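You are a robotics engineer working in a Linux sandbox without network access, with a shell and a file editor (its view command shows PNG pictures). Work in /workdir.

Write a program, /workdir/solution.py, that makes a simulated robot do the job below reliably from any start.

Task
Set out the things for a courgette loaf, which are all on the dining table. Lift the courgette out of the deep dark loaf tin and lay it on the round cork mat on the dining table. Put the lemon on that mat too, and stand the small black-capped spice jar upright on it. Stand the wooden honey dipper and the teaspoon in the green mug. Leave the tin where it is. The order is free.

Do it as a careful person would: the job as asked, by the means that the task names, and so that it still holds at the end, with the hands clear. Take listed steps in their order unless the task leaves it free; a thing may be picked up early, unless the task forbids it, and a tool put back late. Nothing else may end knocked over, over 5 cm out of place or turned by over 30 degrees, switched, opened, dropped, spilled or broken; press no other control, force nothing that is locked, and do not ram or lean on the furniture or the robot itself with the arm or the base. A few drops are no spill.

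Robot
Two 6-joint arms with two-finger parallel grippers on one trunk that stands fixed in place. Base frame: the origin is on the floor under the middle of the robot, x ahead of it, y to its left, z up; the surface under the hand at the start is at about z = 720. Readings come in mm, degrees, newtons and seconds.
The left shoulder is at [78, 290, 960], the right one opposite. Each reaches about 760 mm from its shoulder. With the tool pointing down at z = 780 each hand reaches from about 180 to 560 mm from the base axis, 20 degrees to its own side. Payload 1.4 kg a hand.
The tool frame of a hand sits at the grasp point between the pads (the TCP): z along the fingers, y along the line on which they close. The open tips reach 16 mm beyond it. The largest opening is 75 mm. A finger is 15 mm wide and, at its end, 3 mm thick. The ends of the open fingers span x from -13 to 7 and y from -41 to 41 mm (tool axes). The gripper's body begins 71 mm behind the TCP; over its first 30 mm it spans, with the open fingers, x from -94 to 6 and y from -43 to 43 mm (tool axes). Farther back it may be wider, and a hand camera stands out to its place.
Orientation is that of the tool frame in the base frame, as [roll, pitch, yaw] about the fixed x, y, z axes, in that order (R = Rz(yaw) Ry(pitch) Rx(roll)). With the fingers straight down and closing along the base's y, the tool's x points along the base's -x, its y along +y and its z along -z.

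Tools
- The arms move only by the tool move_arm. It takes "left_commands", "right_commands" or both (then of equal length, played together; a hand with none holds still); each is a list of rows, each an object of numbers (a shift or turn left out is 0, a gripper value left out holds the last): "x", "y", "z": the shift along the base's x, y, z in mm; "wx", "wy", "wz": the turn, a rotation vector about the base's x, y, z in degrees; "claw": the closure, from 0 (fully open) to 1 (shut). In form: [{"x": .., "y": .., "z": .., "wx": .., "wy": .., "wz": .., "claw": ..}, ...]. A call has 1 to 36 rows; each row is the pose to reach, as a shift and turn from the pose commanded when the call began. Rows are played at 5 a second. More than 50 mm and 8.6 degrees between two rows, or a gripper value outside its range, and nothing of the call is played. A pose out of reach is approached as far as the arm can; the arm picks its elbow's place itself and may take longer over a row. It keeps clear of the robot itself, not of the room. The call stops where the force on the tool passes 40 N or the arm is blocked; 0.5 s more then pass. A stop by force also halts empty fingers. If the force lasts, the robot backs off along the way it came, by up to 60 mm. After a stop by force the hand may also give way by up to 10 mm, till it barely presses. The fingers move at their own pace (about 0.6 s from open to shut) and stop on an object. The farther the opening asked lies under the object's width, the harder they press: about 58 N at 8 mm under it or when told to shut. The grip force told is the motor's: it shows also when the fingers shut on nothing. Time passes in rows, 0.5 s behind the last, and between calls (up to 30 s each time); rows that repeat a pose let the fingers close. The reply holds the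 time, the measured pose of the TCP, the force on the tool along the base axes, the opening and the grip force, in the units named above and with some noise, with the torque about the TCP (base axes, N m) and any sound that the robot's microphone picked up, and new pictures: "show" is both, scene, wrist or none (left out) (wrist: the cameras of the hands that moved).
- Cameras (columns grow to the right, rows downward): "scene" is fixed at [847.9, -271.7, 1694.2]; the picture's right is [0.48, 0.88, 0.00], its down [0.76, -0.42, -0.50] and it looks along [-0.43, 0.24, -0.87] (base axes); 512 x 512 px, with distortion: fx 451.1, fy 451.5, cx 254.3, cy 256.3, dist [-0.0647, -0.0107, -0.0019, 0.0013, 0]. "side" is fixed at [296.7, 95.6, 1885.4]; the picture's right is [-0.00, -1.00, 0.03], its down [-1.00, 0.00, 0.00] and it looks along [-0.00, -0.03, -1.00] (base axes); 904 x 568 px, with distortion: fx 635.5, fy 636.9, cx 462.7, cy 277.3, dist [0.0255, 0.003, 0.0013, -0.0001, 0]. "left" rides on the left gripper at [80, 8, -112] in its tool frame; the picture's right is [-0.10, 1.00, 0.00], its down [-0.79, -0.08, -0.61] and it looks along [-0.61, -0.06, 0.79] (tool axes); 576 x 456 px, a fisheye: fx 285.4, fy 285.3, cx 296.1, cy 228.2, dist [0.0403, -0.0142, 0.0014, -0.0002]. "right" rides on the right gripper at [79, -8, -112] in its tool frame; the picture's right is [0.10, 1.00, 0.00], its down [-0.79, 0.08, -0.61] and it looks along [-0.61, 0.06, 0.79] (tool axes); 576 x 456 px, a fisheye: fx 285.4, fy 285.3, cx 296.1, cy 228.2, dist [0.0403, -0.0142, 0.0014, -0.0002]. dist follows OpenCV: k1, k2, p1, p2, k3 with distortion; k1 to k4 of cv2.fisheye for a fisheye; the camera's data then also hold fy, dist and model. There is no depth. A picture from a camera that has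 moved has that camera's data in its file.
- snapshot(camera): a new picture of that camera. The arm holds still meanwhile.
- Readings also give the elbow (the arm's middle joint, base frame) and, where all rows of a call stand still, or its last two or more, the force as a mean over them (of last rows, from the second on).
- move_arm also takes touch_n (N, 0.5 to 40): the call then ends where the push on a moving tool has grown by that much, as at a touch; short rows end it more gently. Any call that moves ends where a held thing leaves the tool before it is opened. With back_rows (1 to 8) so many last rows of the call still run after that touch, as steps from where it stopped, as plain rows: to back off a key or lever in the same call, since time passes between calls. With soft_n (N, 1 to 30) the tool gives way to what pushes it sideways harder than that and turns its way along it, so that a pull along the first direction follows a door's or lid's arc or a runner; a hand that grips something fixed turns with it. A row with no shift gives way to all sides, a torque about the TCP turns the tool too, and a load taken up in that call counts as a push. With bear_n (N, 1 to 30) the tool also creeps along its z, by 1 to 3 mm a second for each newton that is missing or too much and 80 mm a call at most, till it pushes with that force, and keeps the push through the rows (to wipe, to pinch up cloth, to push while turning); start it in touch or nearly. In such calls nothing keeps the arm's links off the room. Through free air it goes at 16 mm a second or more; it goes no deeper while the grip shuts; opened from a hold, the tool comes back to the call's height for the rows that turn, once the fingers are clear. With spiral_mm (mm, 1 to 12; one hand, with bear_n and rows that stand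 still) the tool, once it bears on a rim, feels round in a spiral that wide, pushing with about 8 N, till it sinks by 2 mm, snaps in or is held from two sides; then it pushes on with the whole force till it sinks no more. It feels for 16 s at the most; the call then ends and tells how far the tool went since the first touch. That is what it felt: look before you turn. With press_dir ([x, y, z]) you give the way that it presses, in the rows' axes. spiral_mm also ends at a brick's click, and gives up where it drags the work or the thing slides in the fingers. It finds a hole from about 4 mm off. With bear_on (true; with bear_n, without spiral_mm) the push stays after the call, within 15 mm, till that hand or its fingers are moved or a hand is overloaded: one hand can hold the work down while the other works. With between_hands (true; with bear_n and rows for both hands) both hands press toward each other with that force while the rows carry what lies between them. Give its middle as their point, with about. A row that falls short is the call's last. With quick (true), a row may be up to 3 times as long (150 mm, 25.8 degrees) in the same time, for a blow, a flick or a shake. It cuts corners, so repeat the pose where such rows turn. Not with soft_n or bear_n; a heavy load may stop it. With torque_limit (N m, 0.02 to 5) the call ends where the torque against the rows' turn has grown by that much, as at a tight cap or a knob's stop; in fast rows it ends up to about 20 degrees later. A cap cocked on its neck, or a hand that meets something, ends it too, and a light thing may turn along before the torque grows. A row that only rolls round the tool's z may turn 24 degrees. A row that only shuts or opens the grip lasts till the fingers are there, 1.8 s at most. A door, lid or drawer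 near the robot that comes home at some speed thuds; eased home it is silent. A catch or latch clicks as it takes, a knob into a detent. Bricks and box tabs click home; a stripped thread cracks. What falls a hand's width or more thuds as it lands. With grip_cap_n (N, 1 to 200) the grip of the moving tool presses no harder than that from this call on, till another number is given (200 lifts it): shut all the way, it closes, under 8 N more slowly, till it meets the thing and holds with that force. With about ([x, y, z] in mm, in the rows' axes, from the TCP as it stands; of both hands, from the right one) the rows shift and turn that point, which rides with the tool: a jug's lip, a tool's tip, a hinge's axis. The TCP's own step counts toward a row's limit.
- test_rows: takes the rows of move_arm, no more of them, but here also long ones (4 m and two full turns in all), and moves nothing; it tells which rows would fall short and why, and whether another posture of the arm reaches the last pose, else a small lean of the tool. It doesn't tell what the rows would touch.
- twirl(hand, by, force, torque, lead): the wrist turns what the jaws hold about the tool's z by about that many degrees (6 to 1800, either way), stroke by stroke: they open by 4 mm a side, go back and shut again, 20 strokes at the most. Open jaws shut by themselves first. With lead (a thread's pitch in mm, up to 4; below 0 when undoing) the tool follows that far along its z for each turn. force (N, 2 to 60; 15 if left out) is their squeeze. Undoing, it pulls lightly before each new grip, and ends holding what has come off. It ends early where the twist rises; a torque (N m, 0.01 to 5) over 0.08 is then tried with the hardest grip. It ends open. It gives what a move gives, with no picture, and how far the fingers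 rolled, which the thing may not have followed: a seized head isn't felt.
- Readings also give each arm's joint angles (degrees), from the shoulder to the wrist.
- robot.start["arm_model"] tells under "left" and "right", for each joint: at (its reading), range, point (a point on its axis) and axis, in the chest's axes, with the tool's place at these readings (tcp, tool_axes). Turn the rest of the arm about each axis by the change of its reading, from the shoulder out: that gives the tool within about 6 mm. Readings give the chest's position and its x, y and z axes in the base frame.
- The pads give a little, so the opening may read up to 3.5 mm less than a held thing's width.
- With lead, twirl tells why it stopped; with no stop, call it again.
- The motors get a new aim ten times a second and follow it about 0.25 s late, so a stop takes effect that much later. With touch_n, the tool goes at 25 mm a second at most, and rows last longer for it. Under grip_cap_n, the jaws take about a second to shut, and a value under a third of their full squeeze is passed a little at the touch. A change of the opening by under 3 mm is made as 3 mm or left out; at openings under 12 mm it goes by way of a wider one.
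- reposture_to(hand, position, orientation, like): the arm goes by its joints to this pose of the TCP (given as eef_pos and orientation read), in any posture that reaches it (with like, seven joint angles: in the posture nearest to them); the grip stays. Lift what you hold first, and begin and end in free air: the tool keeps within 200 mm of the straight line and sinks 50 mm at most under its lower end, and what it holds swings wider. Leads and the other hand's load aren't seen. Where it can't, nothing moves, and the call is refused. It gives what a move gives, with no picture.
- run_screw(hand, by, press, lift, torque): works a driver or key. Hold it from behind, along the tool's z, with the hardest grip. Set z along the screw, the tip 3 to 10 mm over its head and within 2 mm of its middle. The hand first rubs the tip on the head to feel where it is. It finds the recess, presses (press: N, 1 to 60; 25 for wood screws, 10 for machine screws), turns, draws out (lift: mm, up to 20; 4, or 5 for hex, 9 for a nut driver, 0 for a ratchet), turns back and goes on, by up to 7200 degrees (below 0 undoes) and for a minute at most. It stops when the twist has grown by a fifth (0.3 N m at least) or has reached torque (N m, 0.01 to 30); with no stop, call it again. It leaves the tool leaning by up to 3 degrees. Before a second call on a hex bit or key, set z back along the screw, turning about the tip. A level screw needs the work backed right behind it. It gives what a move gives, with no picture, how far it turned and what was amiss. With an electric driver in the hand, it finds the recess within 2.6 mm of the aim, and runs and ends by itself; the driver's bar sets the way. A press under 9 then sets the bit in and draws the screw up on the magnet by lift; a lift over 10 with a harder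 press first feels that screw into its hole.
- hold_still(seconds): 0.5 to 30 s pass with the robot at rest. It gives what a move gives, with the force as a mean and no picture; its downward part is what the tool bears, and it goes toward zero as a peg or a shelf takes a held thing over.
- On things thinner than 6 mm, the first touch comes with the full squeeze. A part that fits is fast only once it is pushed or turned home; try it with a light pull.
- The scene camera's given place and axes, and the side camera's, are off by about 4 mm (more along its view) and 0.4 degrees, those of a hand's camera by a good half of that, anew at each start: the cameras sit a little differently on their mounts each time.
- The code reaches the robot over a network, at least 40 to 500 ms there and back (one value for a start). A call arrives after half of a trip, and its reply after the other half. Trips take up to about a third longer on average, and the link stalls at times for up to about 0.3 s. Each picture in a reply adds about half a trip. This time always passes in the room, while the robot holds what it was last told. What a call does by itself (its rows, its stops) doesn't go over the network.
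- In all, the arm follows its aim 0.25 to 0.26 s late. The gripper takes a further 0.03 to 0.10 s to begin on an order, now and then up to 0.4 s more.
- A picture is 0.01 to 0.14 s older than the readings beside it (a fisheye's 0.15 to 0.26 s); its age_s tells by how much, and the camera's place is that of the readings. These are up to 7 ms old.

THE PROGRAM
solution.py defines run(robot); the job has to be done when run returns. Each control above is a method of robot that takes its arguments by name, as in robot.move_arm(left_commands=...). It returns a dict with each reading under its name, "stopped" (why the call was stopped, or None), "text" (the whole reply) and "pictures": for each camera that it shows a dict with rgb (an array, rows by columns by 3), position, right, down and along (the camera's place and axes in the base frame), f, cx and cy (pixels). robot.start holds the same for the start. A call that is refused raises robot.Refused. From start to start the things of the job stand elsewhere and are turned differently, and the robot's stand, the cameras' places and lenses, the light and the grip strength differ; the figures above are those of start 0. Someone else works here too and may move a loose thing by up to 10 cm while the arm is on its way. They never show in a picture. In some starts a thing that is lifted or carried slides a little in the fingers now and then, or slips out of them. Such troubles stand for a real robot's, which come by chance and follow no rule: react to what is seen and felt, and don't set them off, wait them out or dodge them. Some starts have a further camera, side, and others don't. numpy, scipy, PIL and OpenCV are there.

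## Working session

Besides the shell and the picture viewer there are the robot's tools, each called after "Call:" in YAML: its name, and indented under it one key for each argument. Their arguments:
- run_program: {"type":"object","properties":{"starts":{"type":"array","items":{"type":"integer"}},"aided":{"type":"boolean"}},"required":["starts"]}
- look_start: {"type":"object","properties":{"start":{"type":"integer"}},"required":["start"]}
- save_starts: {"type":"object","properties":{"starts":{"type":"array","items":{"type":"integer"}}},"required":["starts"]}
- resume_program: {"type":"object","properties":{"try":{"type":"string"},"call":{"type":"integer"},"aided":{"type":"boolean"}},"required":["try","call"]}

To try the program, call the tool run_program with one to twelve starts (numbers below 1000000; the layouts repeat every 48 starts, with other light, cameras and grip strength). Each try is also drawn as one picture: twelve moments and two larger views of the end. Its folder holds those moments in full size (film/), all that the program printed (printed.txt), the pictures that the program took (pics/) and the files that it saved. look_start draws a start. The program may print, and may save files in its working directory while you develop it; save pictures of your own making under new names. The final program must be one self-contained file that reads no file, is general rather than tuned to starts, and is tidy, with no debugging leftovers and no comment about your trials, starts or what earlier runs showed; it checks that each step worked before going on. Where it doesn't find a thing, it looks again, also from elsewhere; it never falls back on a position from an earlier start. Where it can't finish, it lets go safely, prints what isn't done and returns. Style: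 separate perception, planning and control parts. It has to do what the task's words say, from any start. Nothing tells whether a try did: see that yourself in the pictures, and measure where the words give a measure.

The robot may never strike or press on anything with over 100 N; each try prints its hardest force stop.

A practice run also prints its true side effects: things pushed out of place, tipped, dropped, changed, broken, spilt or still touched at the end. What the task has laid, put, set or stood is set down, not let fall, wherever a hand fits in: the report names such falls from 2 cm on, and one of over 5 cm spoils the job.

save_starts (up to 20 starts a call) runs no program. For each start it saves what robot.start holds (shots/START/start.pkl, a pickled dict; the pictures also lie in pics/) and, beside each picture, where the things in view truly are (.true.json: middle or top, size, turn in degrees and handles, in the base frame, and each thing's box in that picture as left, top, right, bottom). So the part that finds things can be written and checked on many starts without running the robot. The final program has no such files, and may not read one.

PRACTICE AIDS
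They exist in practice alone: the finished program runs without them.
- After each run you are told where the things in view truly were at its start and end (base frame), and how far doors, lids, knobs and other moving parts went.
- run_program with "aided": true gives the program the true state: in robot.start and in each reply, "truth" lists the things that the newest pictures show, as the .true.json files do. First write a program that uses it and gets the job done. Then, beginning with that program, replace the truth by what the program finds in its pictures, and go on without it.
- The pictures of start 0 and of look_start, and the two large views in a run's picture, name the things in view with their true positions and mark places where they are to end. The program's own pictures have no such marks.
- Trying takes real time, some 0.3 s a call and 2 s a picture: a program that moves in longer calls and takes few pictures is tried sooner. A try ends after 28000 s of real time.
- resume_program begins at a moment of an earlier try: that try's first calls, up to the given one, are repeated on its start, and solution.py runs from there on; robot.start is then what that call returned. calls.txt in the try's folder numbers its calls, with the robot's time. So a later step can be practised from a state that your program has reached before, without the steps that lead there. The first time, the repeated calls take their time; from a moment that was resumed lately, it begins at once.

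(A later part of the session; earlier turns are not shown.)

Call:
run_program:
  starts: [1,3,5,6,12,14,16,17,18,19,21,22]
  aided: true

```text
start 1: the simulator could not run this start; take another

start 3: the simulator could not run this start; take another

start 5: the simulator could not run this start; take another

start 6: the program ran to its end; ended at 542 s after 226 calls; force stops 0; side effects: none; picture: runs/013_start6/film.png
truly, at the start (base frame, mm): courgette middle [320.0, 160.0, 747.0], turned -90.0 degrees; round place mat middle [460.0, -180.0, 723.0], turned -90.0 degrees; lemon middle [207.0, -127.0, 748.0], turned 0.0 degrees; jar of cinnamon middle [528.0, 46.0, 762.0], turned 107.0 degrees; honey dipper middle [400.0, 341.0, 732.0], turned 170.0 degrees; stoneware mug middle [541.0, 193.0, 764.0], turned -87.0 degrees; teaspoon middle [178.0, 180.0, 727.0], turned -101.0 degrees; loaf tin middle [320.0, 160.0, 755.0], turned -90.0 degrees; orange middle [650.0, 100.0, 755.0], turned -90.0 degrees
truly, at the end (base frame, mm): courgette middle [464.0, -252.0, 749.0], turned -180.0 degrees; round place mat middle [460.0, -180.0, 723.0], turned -90.0 degrees; lemon middle [381.0, -131.0, 754.0], turned -30.0 degrees; jar of cinnamon middle [511.0, -105.0, 768.0], turned 119.0 degrees; honey dipper middle [559.0, 198.0, 794.0], turned 136.0 degrees; stoneware mug middle [541.0, 193.0, 764.0], turned -87.0 degrees; teaspoon middle [554.0, 214.0, 784.0], turned 169.0 degrees
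calls 226 views 98 cpu 128

start 12: the program ran to its end; ended at 795 s after 329 calls; force stops 0; side effects: none; picture: runs/013_start12/film.png
truly, at the start (base frame, mm): courgette middle [420.0, 110.0, 747.0], turned -90.0 degrees; round place mat middle [560.0, -230.0, 723.0], turned -90.0 degrees; lemon middle [293.0, -122.0, 748.0], turned 36.0 degrees; jar of cinnamon middle [646.0, 59.0, 762.0], turned 70.0 degrees; honey dipper middle [538.0, 366.0, 732.0], turned -167.0 degrees; stoneware mug middle [653.0, 201.0, 764.0], turned -87.0 degrees; teaspoon middle [283.0, 117.0, 727.0], turned -56.0 degrees; loaf tin middle [420.0, 110.0, 755.0], turned -90.0 degrees
truly, at the end (base frame, mm): courgette middle [563.0, -301.0, 749.0], turned -166.0 degrees; round place mat middle [560.0, -230.0, 723.0], turned -90.0 degrees; lemon middle [483.0, -181.0, 754.0], turned -28.0 degrees; jar of cinnamon middle [618.0, -154.0, 768.0], turned 71.0 degrees; honey dipper middle [665.0, 215.0, 785.0], turned -160.0 degrees; stoneware mug middle [653.0, 201.0, 764.0], turned -87.0 degrees; teaspoon middle [639.0, 207.0, 786.0], turned 71.0 degrees
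c20 v7 SETBACK something holds the hand back
Not done: spoon
calls 329 views 153 cpu 168

start 14: the simulator could not run this start; take another

start 16: the program ran to its end; ended at 808 s after 325 calls; force stops 0; side effects: none; picture: runs/013_start16/film.png
truly, at the start (base frame, mm): courgette middle [420.0, 110.0, 747.0], turned -90.0 degrees; round place mat middle [560.0, -230.0, 723.0], turned -90.0 degrees; lemon middle [306.0, -87.0, 748.0], turned 86.0 degrees; jar of cinnamon middle [542.0, 20.0, 762.0], turned -176.0 degrees; honey dipper middle [443.0, 337.0, 732.0], turned 11.0 degrees; stoneware mug middle [608.0, 201.0, 764.0], turned 150.0 degrees; teaspoon middle [282.0, 138.0, 727.0], turned 87.0 degrees; loaf tin middle [420.0, 110.0, 755.0], turned -90.0 degrees
truly, at the end (base frame, mm): courgette middle [560.0, -300.0, 749.0], turned -165.0 degrees; round place mat middle [560.0, -230.0, 723.0], turned -90.0 degrees; lemon middle [483.0, -184.0, 754.0], turned 65.0 degrees; jar of cinnamon middle [611.0, -155.0, 768.0], turned 170.0 degrees; honey dipper middle [630.0, 176.0, 786.0], turned 159.0 degrees; stoneware mug middle [608.0, 201.0, 764.0], turned 150.0 degrees; teaspoon middle [641.0, 183.0, 789.0], turned 145.0 degrees
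c70 v25 SETBACK it isn't where it was
c151 v56 SETBACK a move was stopped: stopped in row 5 (left hand): the held thing left the tool; the commanded pose is now the measured one
c166 v61 SETBACK the fingers didn't get it
calls 325 views 147 cpu 194

start 17: the program ran to its end; ended at 370 s after 177 calls; force stops 0; side effects: none; picture: runs/013_start17/film.png
truly, at the start (base frame, mm): courgette middle [370.0, 110.0, 747.0], turned -90.0 degrees; round place mat middle [510.0, -230.0, 723.0], turned -90.0 degrees; lemon middle [215.0, -97.0, 748.0], turned 166.0 degrees; jar of cinnamon middle [534.0, -3.0, 762.0], turned -1.0 degrees; honey dipper middle [353.0, 328.0, 732.0], turned 106.0 degrees; stoneware mug middle [540.0, 284.0, 764.0], turned 74.0 degrees; teaspoon middle [251.0, 181.0, 727.0], turned -113.0 degrees; loaf tin middle [370.0, 110.0, 755.0], turned -90.0 degrees
truly, at the end (base frame, mm): courgette middle [511.0, -302.0, 749.0], turned 179.0 degrees; round place mat middle [510.0, -230.0, 723.0], turned -90.0 degrees; lemon middle [443.0, -155.0, 754.0], turned 97.0 degrees; jar of cinnamon middle [559.0, -158.0, 768.0], turned -17.0 degrees; honey dipper middle [550.0, 271.0, 787.0], turned -108.0 degrees; stoneware mug middle [540.0, 284.0, 764.0], turned 74.0 degrees; teaspoon middle [540.0, 247.0, 787.0], turned 118.0 degrees
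c141 v49 SETBACK a move was stopped: stopped in row 16 (left hand): the held thing left the tool; the commanded pose is now the measured one
calls 177 views 66 cpu 118

start 18: the simulator could not run this start; take another

start 19: the program ran to its end; ended at 329 s after 153 calls; force stops 0; side effects: none; picture: runs/013_start19/film.png
truly, at the start (base frame, mm): courgette middle [370.0, 110.0, 747.0], turned -90.0 degrees; round place mat middle [510.0, -230.0, 723.0], turned -90.0 degrees; lemon middle [256.0, -219.0, 748.0], turned -57.0 degrees; jar of cinnamon middle [596.0, 23.0, 762.0], turned -68.0 degrees; honey dipper middle [334.0, 322.0, 732.0], turned -73.0 degrees; stoneware mug middle [600.0, 251.0, 764.0], turned 49.0 degrees; teaspoon middle [263.0, 19.0, 727.0], turned 84.0 degrees; loaf tin middle [370.0, 110.0, 755.0], turned -90.0 degrees
truly, at the end (base frame, mm): courgette middle [510.0, -299.0, 749.0], turned -165.0 degrees; round place mat middle [510.0, -230.0, 723.0], turned -90.0 degrees; lemon middle [436.0, -177.0, 754.0], turned -78.0 degrees; jar of cinnamon middle [565.0, -157.0, 768.0], turned -110.0 degrees; honey dipper middle [602.0, 235.0, 786.0], turned 128.0 degrees; stoneware mug middle [600.0, 251.0, 764.0], turned 50.0 degrees; teaspoon middle [599.0, 241.0, 783.0], turned -151.0 degrees
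calls 153 views 57 cpu 105

start 21: the simulator could not run this start; take another

start 22: the simulator could not run this start; take another
```

```bash
ls /workdir/runs | tail -14; for d in /workdir/runs/013_*; do echo $d $(ls $d | tr '\n' ' '); done; df -h /workdir | tail -1; free -m; du -sh /workdir/runs
```

```text
012_start3
012_start5
013_start1
013_start12
013_start14
013_start16
013_start17
013_start18
013_start19
013_start21
013_start22
013_start3
013_start5
013_start6
/workdir/runs/013_start1 pics printed.txt solution.py
/workdir/runs/013_start12 calls.pkl calls.txt film film.png log.txt pics printed.txt solution.py views.pkl
/workdir/runs/013_start14 pics printed.txt solution.py
/workdir/runs/013_start16 calls.pkl calls.txt film film.png log.txt pics printed.txt solution.py views.pkl
/workdir/runs/013_start17 calls.pkl calls.txt film film.png log.txt pics printed.txt solution.py views.pkl
/workdir/runs/013_start18 pics printed.txt solution.py
/workdir/runs/013_start19 calls.pkl calls.txt film film.png log.txt pics printed.txt solution.py views.pkl
/workdir/runs/013_start21 pics printed.txt solution.py
/workdir/runs/013_start22 pics printed.txt solution.py
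/workdir/runs/013_start3 pics printed.txt solution.py
/workdir/runs/013_start5 pics printed.txt solution.py
/workdir/runs/013_start6 calls.pkl calls.txt film film.png log.txt pics printed.txt solution.py views.pkl
/dev/vda        252G  4.9G   77G   6% /
               total        used        free      shared  buff/cache   available
Mem:            3984         325        3716          13         133        3659
Swap:              0           0           0
3.0G	/workdir/runs
```

```bash
cut -c1-200 /workdir/runs/013_start12/log.txt
```

```text
c4 v0   visit left [540. 260. 720.]
c6 v1   visit left [400.  60. 720.]
c8 v2   visit left [270. 200. 720.]
c11 v3   visit right [ 500. -160.  720.]
c13 v4   visit right [470.  60. 720.]
c15 v5   visit right [270. -20. 720.]
c16 v6   look mug [0.8 4.4 0. ] 0 dipper [2.5 4.9 3.5] -1
c16 v6 courgette right grasps 174 spots 760 cost 5.1 hold [-3.7 -0.   2.3] axis [ 93.4  -0.  -35.7] open 58.8
c18 v7   look right mug [1.2 4.1 0. ] 0 dipper [2.5 5.  3.5] -1
c20 v7 SETBACK something holds the hand back
c24 v7   visit left [422.9 102.  747.5]
c26 v9   look left scene dipper [1.6 4.2 3.5] -1
c27 v9 courgette right grasps 166 spots 760 cost 5.0 hold [-2.7 -0.   2.2] axis [ 92.5  -0.  -38.1] open 60.5
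c29 v10   look right dipper [1.6 4.2 3.5] -1
c31 v10   miss [ 0.2  0.8 -0.2]
c32 v10   no registration
c32 v11   look right dipper [1.6 4.2 3.5] -1
c34 v11   miss [ 0.7 -0.1  2.2]
c35 v11   no registration
c35 v12   look right dipper [1.6 4.2 3.5] -1
c36 v12   gripped 41.7 9.7
c38 v12   miss [-2.4 -0.6 -5.3]
c40 v14   look right scene dipper [0.8 3.3 3.5] -1
c40 v14   load courgette [ 0.1 -0.  -1.5] [ 92.5  -0.  -38.1] width 41.7 z 825.5 872.5 | off [-2.9  2.7  2.8] yaw -90.0 -89.4 tilt 1 0.5 [824.0, 872.0]
c40 v14   place 760 [ 561.4 -307.2  749.5] [-96.6 -25.9   0. ]
c43 v16   look right scene dipper [0.4 2.5 3.5] -1
c43 v16   load courgette [ 0.1 -0.  -1.5] [ 92.5  -0.  -38.1] width 41.7 z 769.9 816.9 | off [-1.5  1.  -0.3] yaw -165.0 -164.4 tilt 1 0.6 [771.0, 820.0]
c51 v16   landed None [ 2.1  0.4 -1.5] [4.8, 0.2, -1.0]
c55 v18   look right scene dipper [0.4 2.1 3.5] -1
c55 v18 lemon right grasps 500 spots 1034 cost 0.8 hold [ 6.2 -0.1 -1.6] axis [99.8  0.   6.1] open 75.0
c57 v19   look right dipper [0.2 2.3 3.5] -1
c58 v19   miss [0.3 1.3 0. ]
c59 v20   look right dipper [0.  2.4 3.5] -1
c60 v20   miss [-0.9  0.9  0.7]
c61 v21   look right dipper [-0.1  2.5  3.5] -1
c62 v21   gripped 55.4 6.8
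c63 v21   miss [-2.  -0.2  2. ]
c65 v23   look right scene dipper [-0.5  2.1  3.5] -1
c65 v23   load lemon [-6.9 -0.  -4. ] [99.8  0.   6.1] width 55.4 z 762.9 820.5 | off [4.  1.4 1.1] yaw 36.0 -146.0 tilt 0 0.3 [763.0, 820.0]
c65 v23   place 1036 [ 488.8 -186.9  754.8] [-86.6  50.    0. ]
c68 v25   look right scene
c68 v25   load lemon [-6.9 -0.  -4. ] [99.8  0.   6.1] width 55.4 z 769.5 827.1 | off [ 3.9 -0.1  0.5] yaw -27.0 150.5 tilt 1 -0.2 [769.0, 827.0]
c75 v25   landed None [-1.3  0.9  0.4] [2.4, 0.8, -1.1]
c79 v27   look right scene
c79 v27 jar right grasps 267 spots 840 cost 1.4 hold [-8.6 -1.2 -0.5] axis [-82.3  -0.  -56.9] open 71.0
c81 v28   look right
c83 v28   miss [0.3 1.4 0.8]
c84 v28   no registration
c84 v29   look right
c86 v29   miss [-1.2 -0.3 -1.1]
c87 v29   no registration
c87 v30   look right
c88 v30   gripped 43.4 16.5
c90 v30   miss [-0.5 -0.2 -1.3]
c92 v32   look right scene
c92 v32   load jar [-13.2   0.   -4.8] [-82.3  -0.  -56.9] width 43.4 z 764.6 850.0 | off [ 0.5  1.6 -0.1] yaw 70.0 3.5 tilt 0 89.5 [765.0, 850.0]
c92 v32   place 840 [ 608.7 -163.   768.5] [  0.   0. 100.]
c95 v34   look right scene
c95 v34   load jar [-13.2   0.   -4.8] [-82.3  -0.  -56.9] width 43.4 z 777.8 863.6 | off [-1.   2.2  1. ] yaw 71.0 -104.3 tilt 1 88.9 [778.0, 864.0]
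c103 v34   landed None [7.5 3.8 0.9] [3.3, 0.9, -3.4]
c107 v36   look right scene lemon [-1.2 -0.6 -0.8] 8
c108 v36 dipper left grasps 500 spots 6912 cost 1.2 hold [-26.2  -0.4   9.8] axis [ 96.8  -0.  -24.9] open 36.5
c110 v37   look left lemon [-1.2 -0.6 -0.8] 8
c111 v37   miss [-0.1  0.1  1.1]
c112 v38   look left lemon [-1.2 -0.6 -0.8] 8
c113 v38   miss [-1.4 -1.3  1.1]
c114 v39   look left lemon [-1.2 -0.6 -0.8] 8
c116 v39   gripped 7.3 42.9
c118 v39   miss [-2.   0.6 -4.5]
c120 v41   look left scene lemon [-1.8 -1.  -0.8] 6
c120 v41   load dipper [32.9  0.  -1.2] [ 96.8  -0.  -24.9] width 7.0 z 767.8 791.2 | off [-1.2 -1.5 -2.9] yaw -167.0 -167.1 tilt 1 2.8 [768.0, 792.0]
c120 v41   place 6912 [664.  208.2 801.9] [-32.4  18.7 -92.7]
c123 v43   look left scene tin [3.9 1.  0. ] 0 lemon [-2.3 -1.2 -0.8] 5
c123 v43   load dipper [32.9  0.  -1.2] [ 96.8  -0.  -24.9] width 7.0 z 834.0 964.5 | off [-2.7  0.1 -0.6] yaw 150.0 150.9 tilt 70 -67.1 [832.0, 972.0]
c124 v43   miss [ 0.3 -0.3  1.8]
c127 v45   look left scene lemon [-2.7 -1.3 -0.8] 5
c127 v45   load dipper [32.9  0.  -1.2] [ 96.8  -0.  -24.9] width 7.0 z 792.4 923.5 | off [-2.2 -1.1  1.2] yaw 149.0 150.2 tilt 71 -67.8 [790.0, 930.0]
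c129 v45   stood [-1.  -3.2  0.1] [0.2, 0.8, 1.5]
c132 v45   visit left [670.6 203.3 789.6]
c134 v47   look left scene lemon [-3.1 -1.5 -0.8] 6
c134 v47 spoon left grasps 193 spots 6912 cost 10.0 hold [-39.3   2.9  13.7] axis [-96.7  -0.   25.5] open 45.8
c137 v48   look left lemon [-3.2 -1.4 -0.8] 6
c139 v48   miss [ 0.1 -0.3  0. ]
c140 v49   look left spoon [-2.8  3.2  0.3] 1 lemon [-3.2 -1.4 -0.8] 6
c142 v49   miss [-1.7  0.2  1. ]
c143 v50   look left spoon [-2.4  3.3  0.3] 1 lemon [-3.2 -1.4 -0.8] 6
c145 v50   gripped 6.7 39.2
c147 v50   miss [-0.8  0.4 -0.5]
c149 v52   look left scene lemon [-3.3 -1.5 -0.8] 5
c149 v52   load spoon [-31.6  -0.   20.2] [-96.7  -0.   25.5] width 6.7 z 765.9 787.3 | off [ 2.9  1.1 -2.2] yaw -60.0 -58.6 tilt 11 0.8 [763.0, 782.0]
c149 v52   place 6912 [637.6 209.6 801.9] [ 18.7  32.4 -92.7]
c152 v54   look left scene
c152 v54   load spoon [-31.6  -0.   20.2] [-96.7  -0.   25.5] width 6.7 z 836.2 966.8 | off [ 4.1 -1.2 -2. ] yaw 59.0 61.7 tilt 74 -66.8 [836.0, 976.0]
c153 v54   miss [ 0.  -0.9  1. ]
c156 v56   look left scene lemon [-3.6 -1.8 -0.8] 4
c156 v56   load spoon [-31.6  -0.   20.2] [-96.7  -0.   25.5] width 6.7 z 790.0 922.3 | off [ 2.4 -0.2 -0.1] yaw 58.0 61.4 tilt 75 -68.8 [788.0, 929.0]
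c158 v56   stood [ 0.9 -1.1 -0.2] [10.4, 2.7, -2.7]
c161 v56   visit left [641.1 198.8 789.1]
c163 v58   look left scene unseen ['spoon'] lemon [-3.7 -1.8 -0.8] 4
c164 v58   visit left [641.1 198.8 789.1]
c166 v60   look left scene unseen ['spoon'] lemon [-3.6 -1.6 -0.8] 3
c168 v61   look scene unseen ['spoon'] lemon [-3.6 -1.7 -0.8] 2
c169 v61   visit left [641.1 198.8 789.1]
c171 v63   look left scene unseen ['spoon'] tin [ 4.6 -0.5  0. ] 0 lemon [-3.6 -1.8 -0.8] 1 dipper(mug) [-11.7   3.9  -6.7] -14
c172 v63   visit left [540. 260. 720.]
c174 v65   look left scene unseen ['spoon'] tin [ 4.6 -0.4  0. ] 0 lemon [-3.6 -1.7 -0.8] 2 dipper(mug) [-16.    2.5 -11. ] -26
c175 v65   visit left [400.  60. 720.]
c177 v67   look left scene unseen ['spoon'] tin [ 4.  -0.3  0. ] 0 lemon [-3.8 -1.6 -0.8] 4 dipper(mug) [-16.    2.4 -11. ] -26
c178 v67   visit left [270. 200. 720.]
c180 v69   look left scene unseen ['spoon'] lemon [-3.8 -1.6 -0.8] 3 dipper(mug) [-16.    2.4 -11. ] -26
c182 v69   visit right [ 500. -160.  720.]
c184 v71   look right scene unseen ['spoon'] tin [ 4.  -0.1  0. ] 0 dipper(mug) [-16.1   2.4 -11. ] -26
c186 v71   visit left [470.  60. 720.]
c188 v73   look left scene unseen ['spoon'] dipper(mug) [-16.1   2.4 -11. ] -26
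c190 v73   visit right [270. -20. 720.]
c192 v75   look right scene unseen ['spoon'] dipper(mug) [-16.2   2.3 -11. ] -26
c194 v75   visit left [380. 330. 720.]
c196 v77   look left scene unseen ['spoon'] dipper(mug) [-16.3   2.1 -11. ] -26
c197 v77   visit left [650. 120. 720.]
c199 v79   look left scene unseen ['spoon'] dipper(mug) [-15.7   1.4 -11. ] -26
c201 v79   visit right [ 350. -260.  720.]
c203 v81   look right scene unseen ['spoon'] dipper(mug) [-15.9   1.5 -11. ] -26
c204 v81   visit right [ 650. -200.  720.]
c206 v83   look right scene unseen ['spoon'] courgette [-4.  -0.2 -0.5] -1 dipper(mug) [-15.9   1.5 -11. ] -26
c207 v83   visit right [ 560. -420.  720.]
c209 v85   look right scene unseen ['spoon'] dipper(mug) [-16.    1.4 -11. ] -26
c212 v85   visit left [230. 100. 720.]
c214 v87   look left scene unseen ['spoon'] dipper(mug) [-16.2   1.4 -11. ] -26
c216 v88   look scene unseen ['spoon'] dipper(mug) [-16.3   1.4 -11. ] -26
c217 v88   visit left [641.3 199.9 789.1]
c219 v90   look left scene unseen ['spoon']
c220 v90   visit left [641.3 199.9 789.1]
c222 v92   look left scene unseen ['spoon']
c224 v93   look scene unseen ['spoon']
c225 v93   visit left [641.3 199.9 789.1]
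c227 v95   look left scene unseen ['spoon'] tin [ 4.2 -0.8  0. ] 0 dipper(mug) [-11.1   4.3  -6.2] -11
c228 v95   visit left [540. 260. 720.]
c230 v97   look left scene unseen ['spoon'] tin [ 4.3 -0.8  0. ] 0 lemon [-3.7 -1.5 -0.8] 1 dipper(mug) [-16.1   2.5 -11. ] -25
c231 v97   visit left [400.  60. 720.]
c233 v99   look left scene unseen ['spoon'] lemon [-4.1 -1.4 -0.8] 6 dipper(mug) [-16.1   2.5 -11. ] -25
c234 v99   visit left [270. 200. 720.]
c236 v101   look left scene unseen ['spoon'] tin [4.8 0.1 0. ] 0 lemon [-4.2 -1.4 -0.8] 6 dipper(mug) [-16.2   2.5 -11. ] -25
c238 v101   visit right [ 500. -160.  720.]
c240 v103   look right scene unseen ['spoon'] dipper(mug) [-16.3   2.5 -11. ] -25
c242 v103   visit left [470.  60. 720.]
c244 v105   look left scene unseen ['spoon'] dipper(mug) [-16.3   2.5 -11. ] -25
c246 v105   visit right [270. -20. 720.]
c248 v107   look right scene unseen ['spoon'] dipper(mug) [-16.4   2.4 -11. ] -25
c250 v107   visit left [380. 330. 720.]
c252 v109   look left scene unseen ['spoon'] dipper(mug) [-16.3   2.6 -11. ] -25
c253 v109   visit left [650. 120. 720.]
c255 v111   look left scene unseen ['spoon'] dipper(mug) [-16.    2.4 -11. ] -25
c257 v111   visit right [ 350. -260.  720.]
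c259 v113   look right scene unseen ['spoon'] lemon [-2.5 -1.  -0.8] -6 dipper(mug) [-16.1   2.4 -11. ] -25
c260 v113   visit right [ 650. -200.  720.]
c262 v115   look right scene unseen ['spoon'] lemon [-2.4 -0.4 -0.8] -6 dipper(mug) [-16.1   2.3 -11. ] -25
c263 v115   visit right [ 560. -420.  720.]
c265 v117   look right scene unseen ['spoon'] dipper(mug) [-16.1   2.2 -11. ] -25
c267 v117   visit left [230. 100. 720.]
c269 v119   look left scene unseen ['spoon'] dipper(mug) [-16.2   2.2 -11. ] -25
c271 v120   look scene unseen ['spoon'] dipper(mug) [-16.4   2.2 -11. ] -25
c272 v120   visit left [641.4 199.3 789.1]
c274 v122   look left scene unseen ['spoon']
c275 v122   visit left [641.4 199.3 789.1]
c277 v124   look left scene unseen ['spoon']
c279 v125   look scene unseen ['spoon'] lemon [-3.8 -1.4 -0.8] 1
c280 v125   visit left [641.4 199.3 789.1]
c282 v127   look left scene unseen ['spoon'] tin [ 4.5 -0.7  0. ] 0 lemon [-3.9 -1.5 -0.8] 1 dipper(mug) [-10.3   4.4  -5.4] -8
c283 v127   visit left [540. 260. 720.]
c285 v129   look left scene unseen ['spoon'] tin [ 4.6 -0.6  0. ] 0 lemon [-3.8 -1.6 -0.8] 1 dipper(mug) [-16.5   2.3 -11.2] -26
c286 v129   visit left [400.  60. 720.]
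c288 v131   look left scene unseen ['spoon'] lemon [-4.4 -1.3 -0.8] 6 dipper(mug) [-16.5   2.2 -11.2] -26
c289 v131   visit left [270. 200. 720.]
c291 v133   look left scene unseen ['spoon'] tin [4.1 0.1 0. ] 0 lemon [-4.2 -1.3 -0.8] 5 dipper(mug) [-16.5   2.2 -11.2] -26
c293 v133   visit right [ 500. -160.  720.]
c295 v135   look right scene unseen ['spoon'] tin [4.4 0.1 0. ] 0 dipper(mug) [-16.6   2.1 -11.2] -26
c297 v135   visit left [470.  60. 720.]
c299 v137   look left scene unseen ['spoon'] dipper(mug) [-16.7   2.1 -11.2] -26
c301 v137   visit right [270. -20. 720.]
c303 v139   look right scene unseen ['spoon'] dipper(mug) [-16.8   2.  -11.2] -26
c305 v139   visit left [380. 330. 720.]
c307 v141   look left scene unseen ['spoon'] dipper(mug) [-16.8   1.9 -11.2] -26
c308 v141   visit left [650. 120. 720.]
c310 v143   look left scene unseen ['spoon'] dipper(mug) [-16.6   1.9 -11.2] -26
c312 v143   visit right [ 350. -260.  720.]
c314 v145   look right scene unseen ['spoon'] dipper(mug) [-16.3   1.7 -11.2] -26
c315 v145   visit right [ 650. -200.  720.]
c317 v147   look right scene unseen ['spoon'] dipper(mug) [-16.4   1.6 -11.2] -26
c318 v147   visit right [ 560. -420.  720.]
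c320 v149   look right scene unseen ['spoon'] dipper(mug) [-16.5   1.5 -11.2] -26
c324 v149   visit left [230. 100. 720.]
c326 v151   look left scene unseen ['spoon'] tin [4.  0.6 0. ] 0 dipper(mug) [-16.5   1.5 -11.2] -26
c329 v152   look scene unseen ['spoon'] tin [4.3 0.4 0. ] 0 lemon [-3.6 -1.7 -0.8] 0 dipper(mug) [-16.7   1.4 -11.2] -26
```

```bash
dmesg 2>/dev/null | tail -20; for s in 1 3 5 14 18 21 22; do echo $s $(ls /workdir/runs/013_start$s/pics | wc -l) $(cat /workdir/runs/013_start$s/printed.txt | tail -2); done; ps aux --sort=-rss | head -5; ls -la --time-style=full-iso /workdir/runs/013_start1 /workdir/runs/013_start19 /workdir/runs/013_start12
```

```text
1 22
3 22
5 22
14 22
18 22
21 22
22 22
USER       PID %CPU %MEM    VSZ   RSS TTY      STAT START   TIME COMMAND
root         1  0.4  0.3  66308 13988 ?        S<Ll 14:48   1:21 /process_api --firecracker-init --addr 0.0.0.0:2024 --max-ws-buffer-size 32768 --block-local-connections --log-vsock-port 5002 --control-vsock-port 5001 --listen-vsock-port 2024 --tcp-readiness-only --auth-required
agent     3292  0.0  0.1   7112  4216 ?        R    19:36   0:00 ps aux --sort=-rss
agent      435  0.0  0.0   6020  3500 ?        Ss   14:48   0:00 bash /dev/fd/3
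/workdir/runs/013_start1:
total 128
drwxr-xr-x  4 agent agent   4096 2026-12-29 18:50:05.984741636 +0000 .
drwxr-xr-x 50 agent agent   4096 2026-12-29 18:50:09.200741754 +0000 ..
drwxr-xr-x  2 agent agent   4096 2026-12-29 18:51:26.552744581 +0000 .link
drwxr-xr-x  2 agent agent   4096 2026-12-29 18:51:26.548271650 +0000 pics
-rw-r--r--  1 agent agent      0 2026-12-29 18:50:05.889101148 +0000 printed.txt
-rw-r--r--  1 agent agent 110724 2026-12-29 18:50:05.509903731 +0000 solution.py

/workdir/runs/013_start12:
total 129036
drwxr-xr-x  4 agent agent      4096 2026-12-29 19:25:22.800819004 +0000 .
drwxr-xr-x 50 agent agent      4096 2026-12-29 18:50:09.200741754 +0000 ..
-rw-r--r--  1 agent agent   4929259 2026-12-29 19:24:56.428818040 +0000 calls.pkl
-rw-r--r--  1 agent agent      6758 1970-01-01 00:00:00.000000000 +0000 calls.txt
drwxr-xr-x  2 agent agent      4096 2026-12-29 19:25:22.772819003 +0000 film
-rw-r--r--  1 agent agent   1085111 1970-01-01 00:00:00.000000000 +0000 film.png
-rw-r--r--  1 agent agent     12126 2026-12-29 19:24:56.420194293 +0000 log.txt
drwxr-xr-x  2 agent agent     12288 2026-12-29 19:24:55.904818021 +0000 pics
-rw-r--r--  1 agent agent        89 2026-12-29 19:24:56.416818040 +0000 printed.txt
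-rw-r--r--  1 agent agent    110724 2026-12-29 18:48:54.117846506 +0000 solution.py
-rw-r--r--  1 agent agent 125951391 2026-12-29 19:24:56.472818042 +0000 views.pkl

/workdir/runs/013_start19:
total 51360
drwxr-xr-x  4 agent agent     4096 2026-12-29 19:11:29.488788547 +0000 .
drwxr-xr-x 50 agent agent     4096 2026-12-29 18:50:09.200741754 +0000 ..
-rw-r--r--  1 agent agent  4387046 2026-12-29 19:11:14.552788001 +0000 calls.pkl
-rw-r--r--  1 agent agent     3065 1970-01-01 00:00:00.000000000 +0000 calls.txt
drwxr-xr-x  2 agent agent     4096 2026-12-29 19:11:29.388788544 +0000 film
-rw-r--r--  1 agent agent  1124419 1970-01-01 00:00:00.000000000 +0000 film.png
-rw-r--r--  1 agent agent     5702 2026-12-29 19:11:14.542170280 +0000 log.txt
drwxr-xr-x  2 agent agent     4096 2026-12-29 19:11:13.920787978 +0000 pics
-rw-r--r--  1 agent agent       27 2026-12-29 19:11:14.536788001 +0000 printed.txt
-rw-r--r--  1 agent agent   110724 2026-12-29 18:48:56.703752642 +0000 solution.py
-rw-r--r--  1 agent agent 46925583 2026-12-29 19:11:14.572788002 +0000 views.pkl
```

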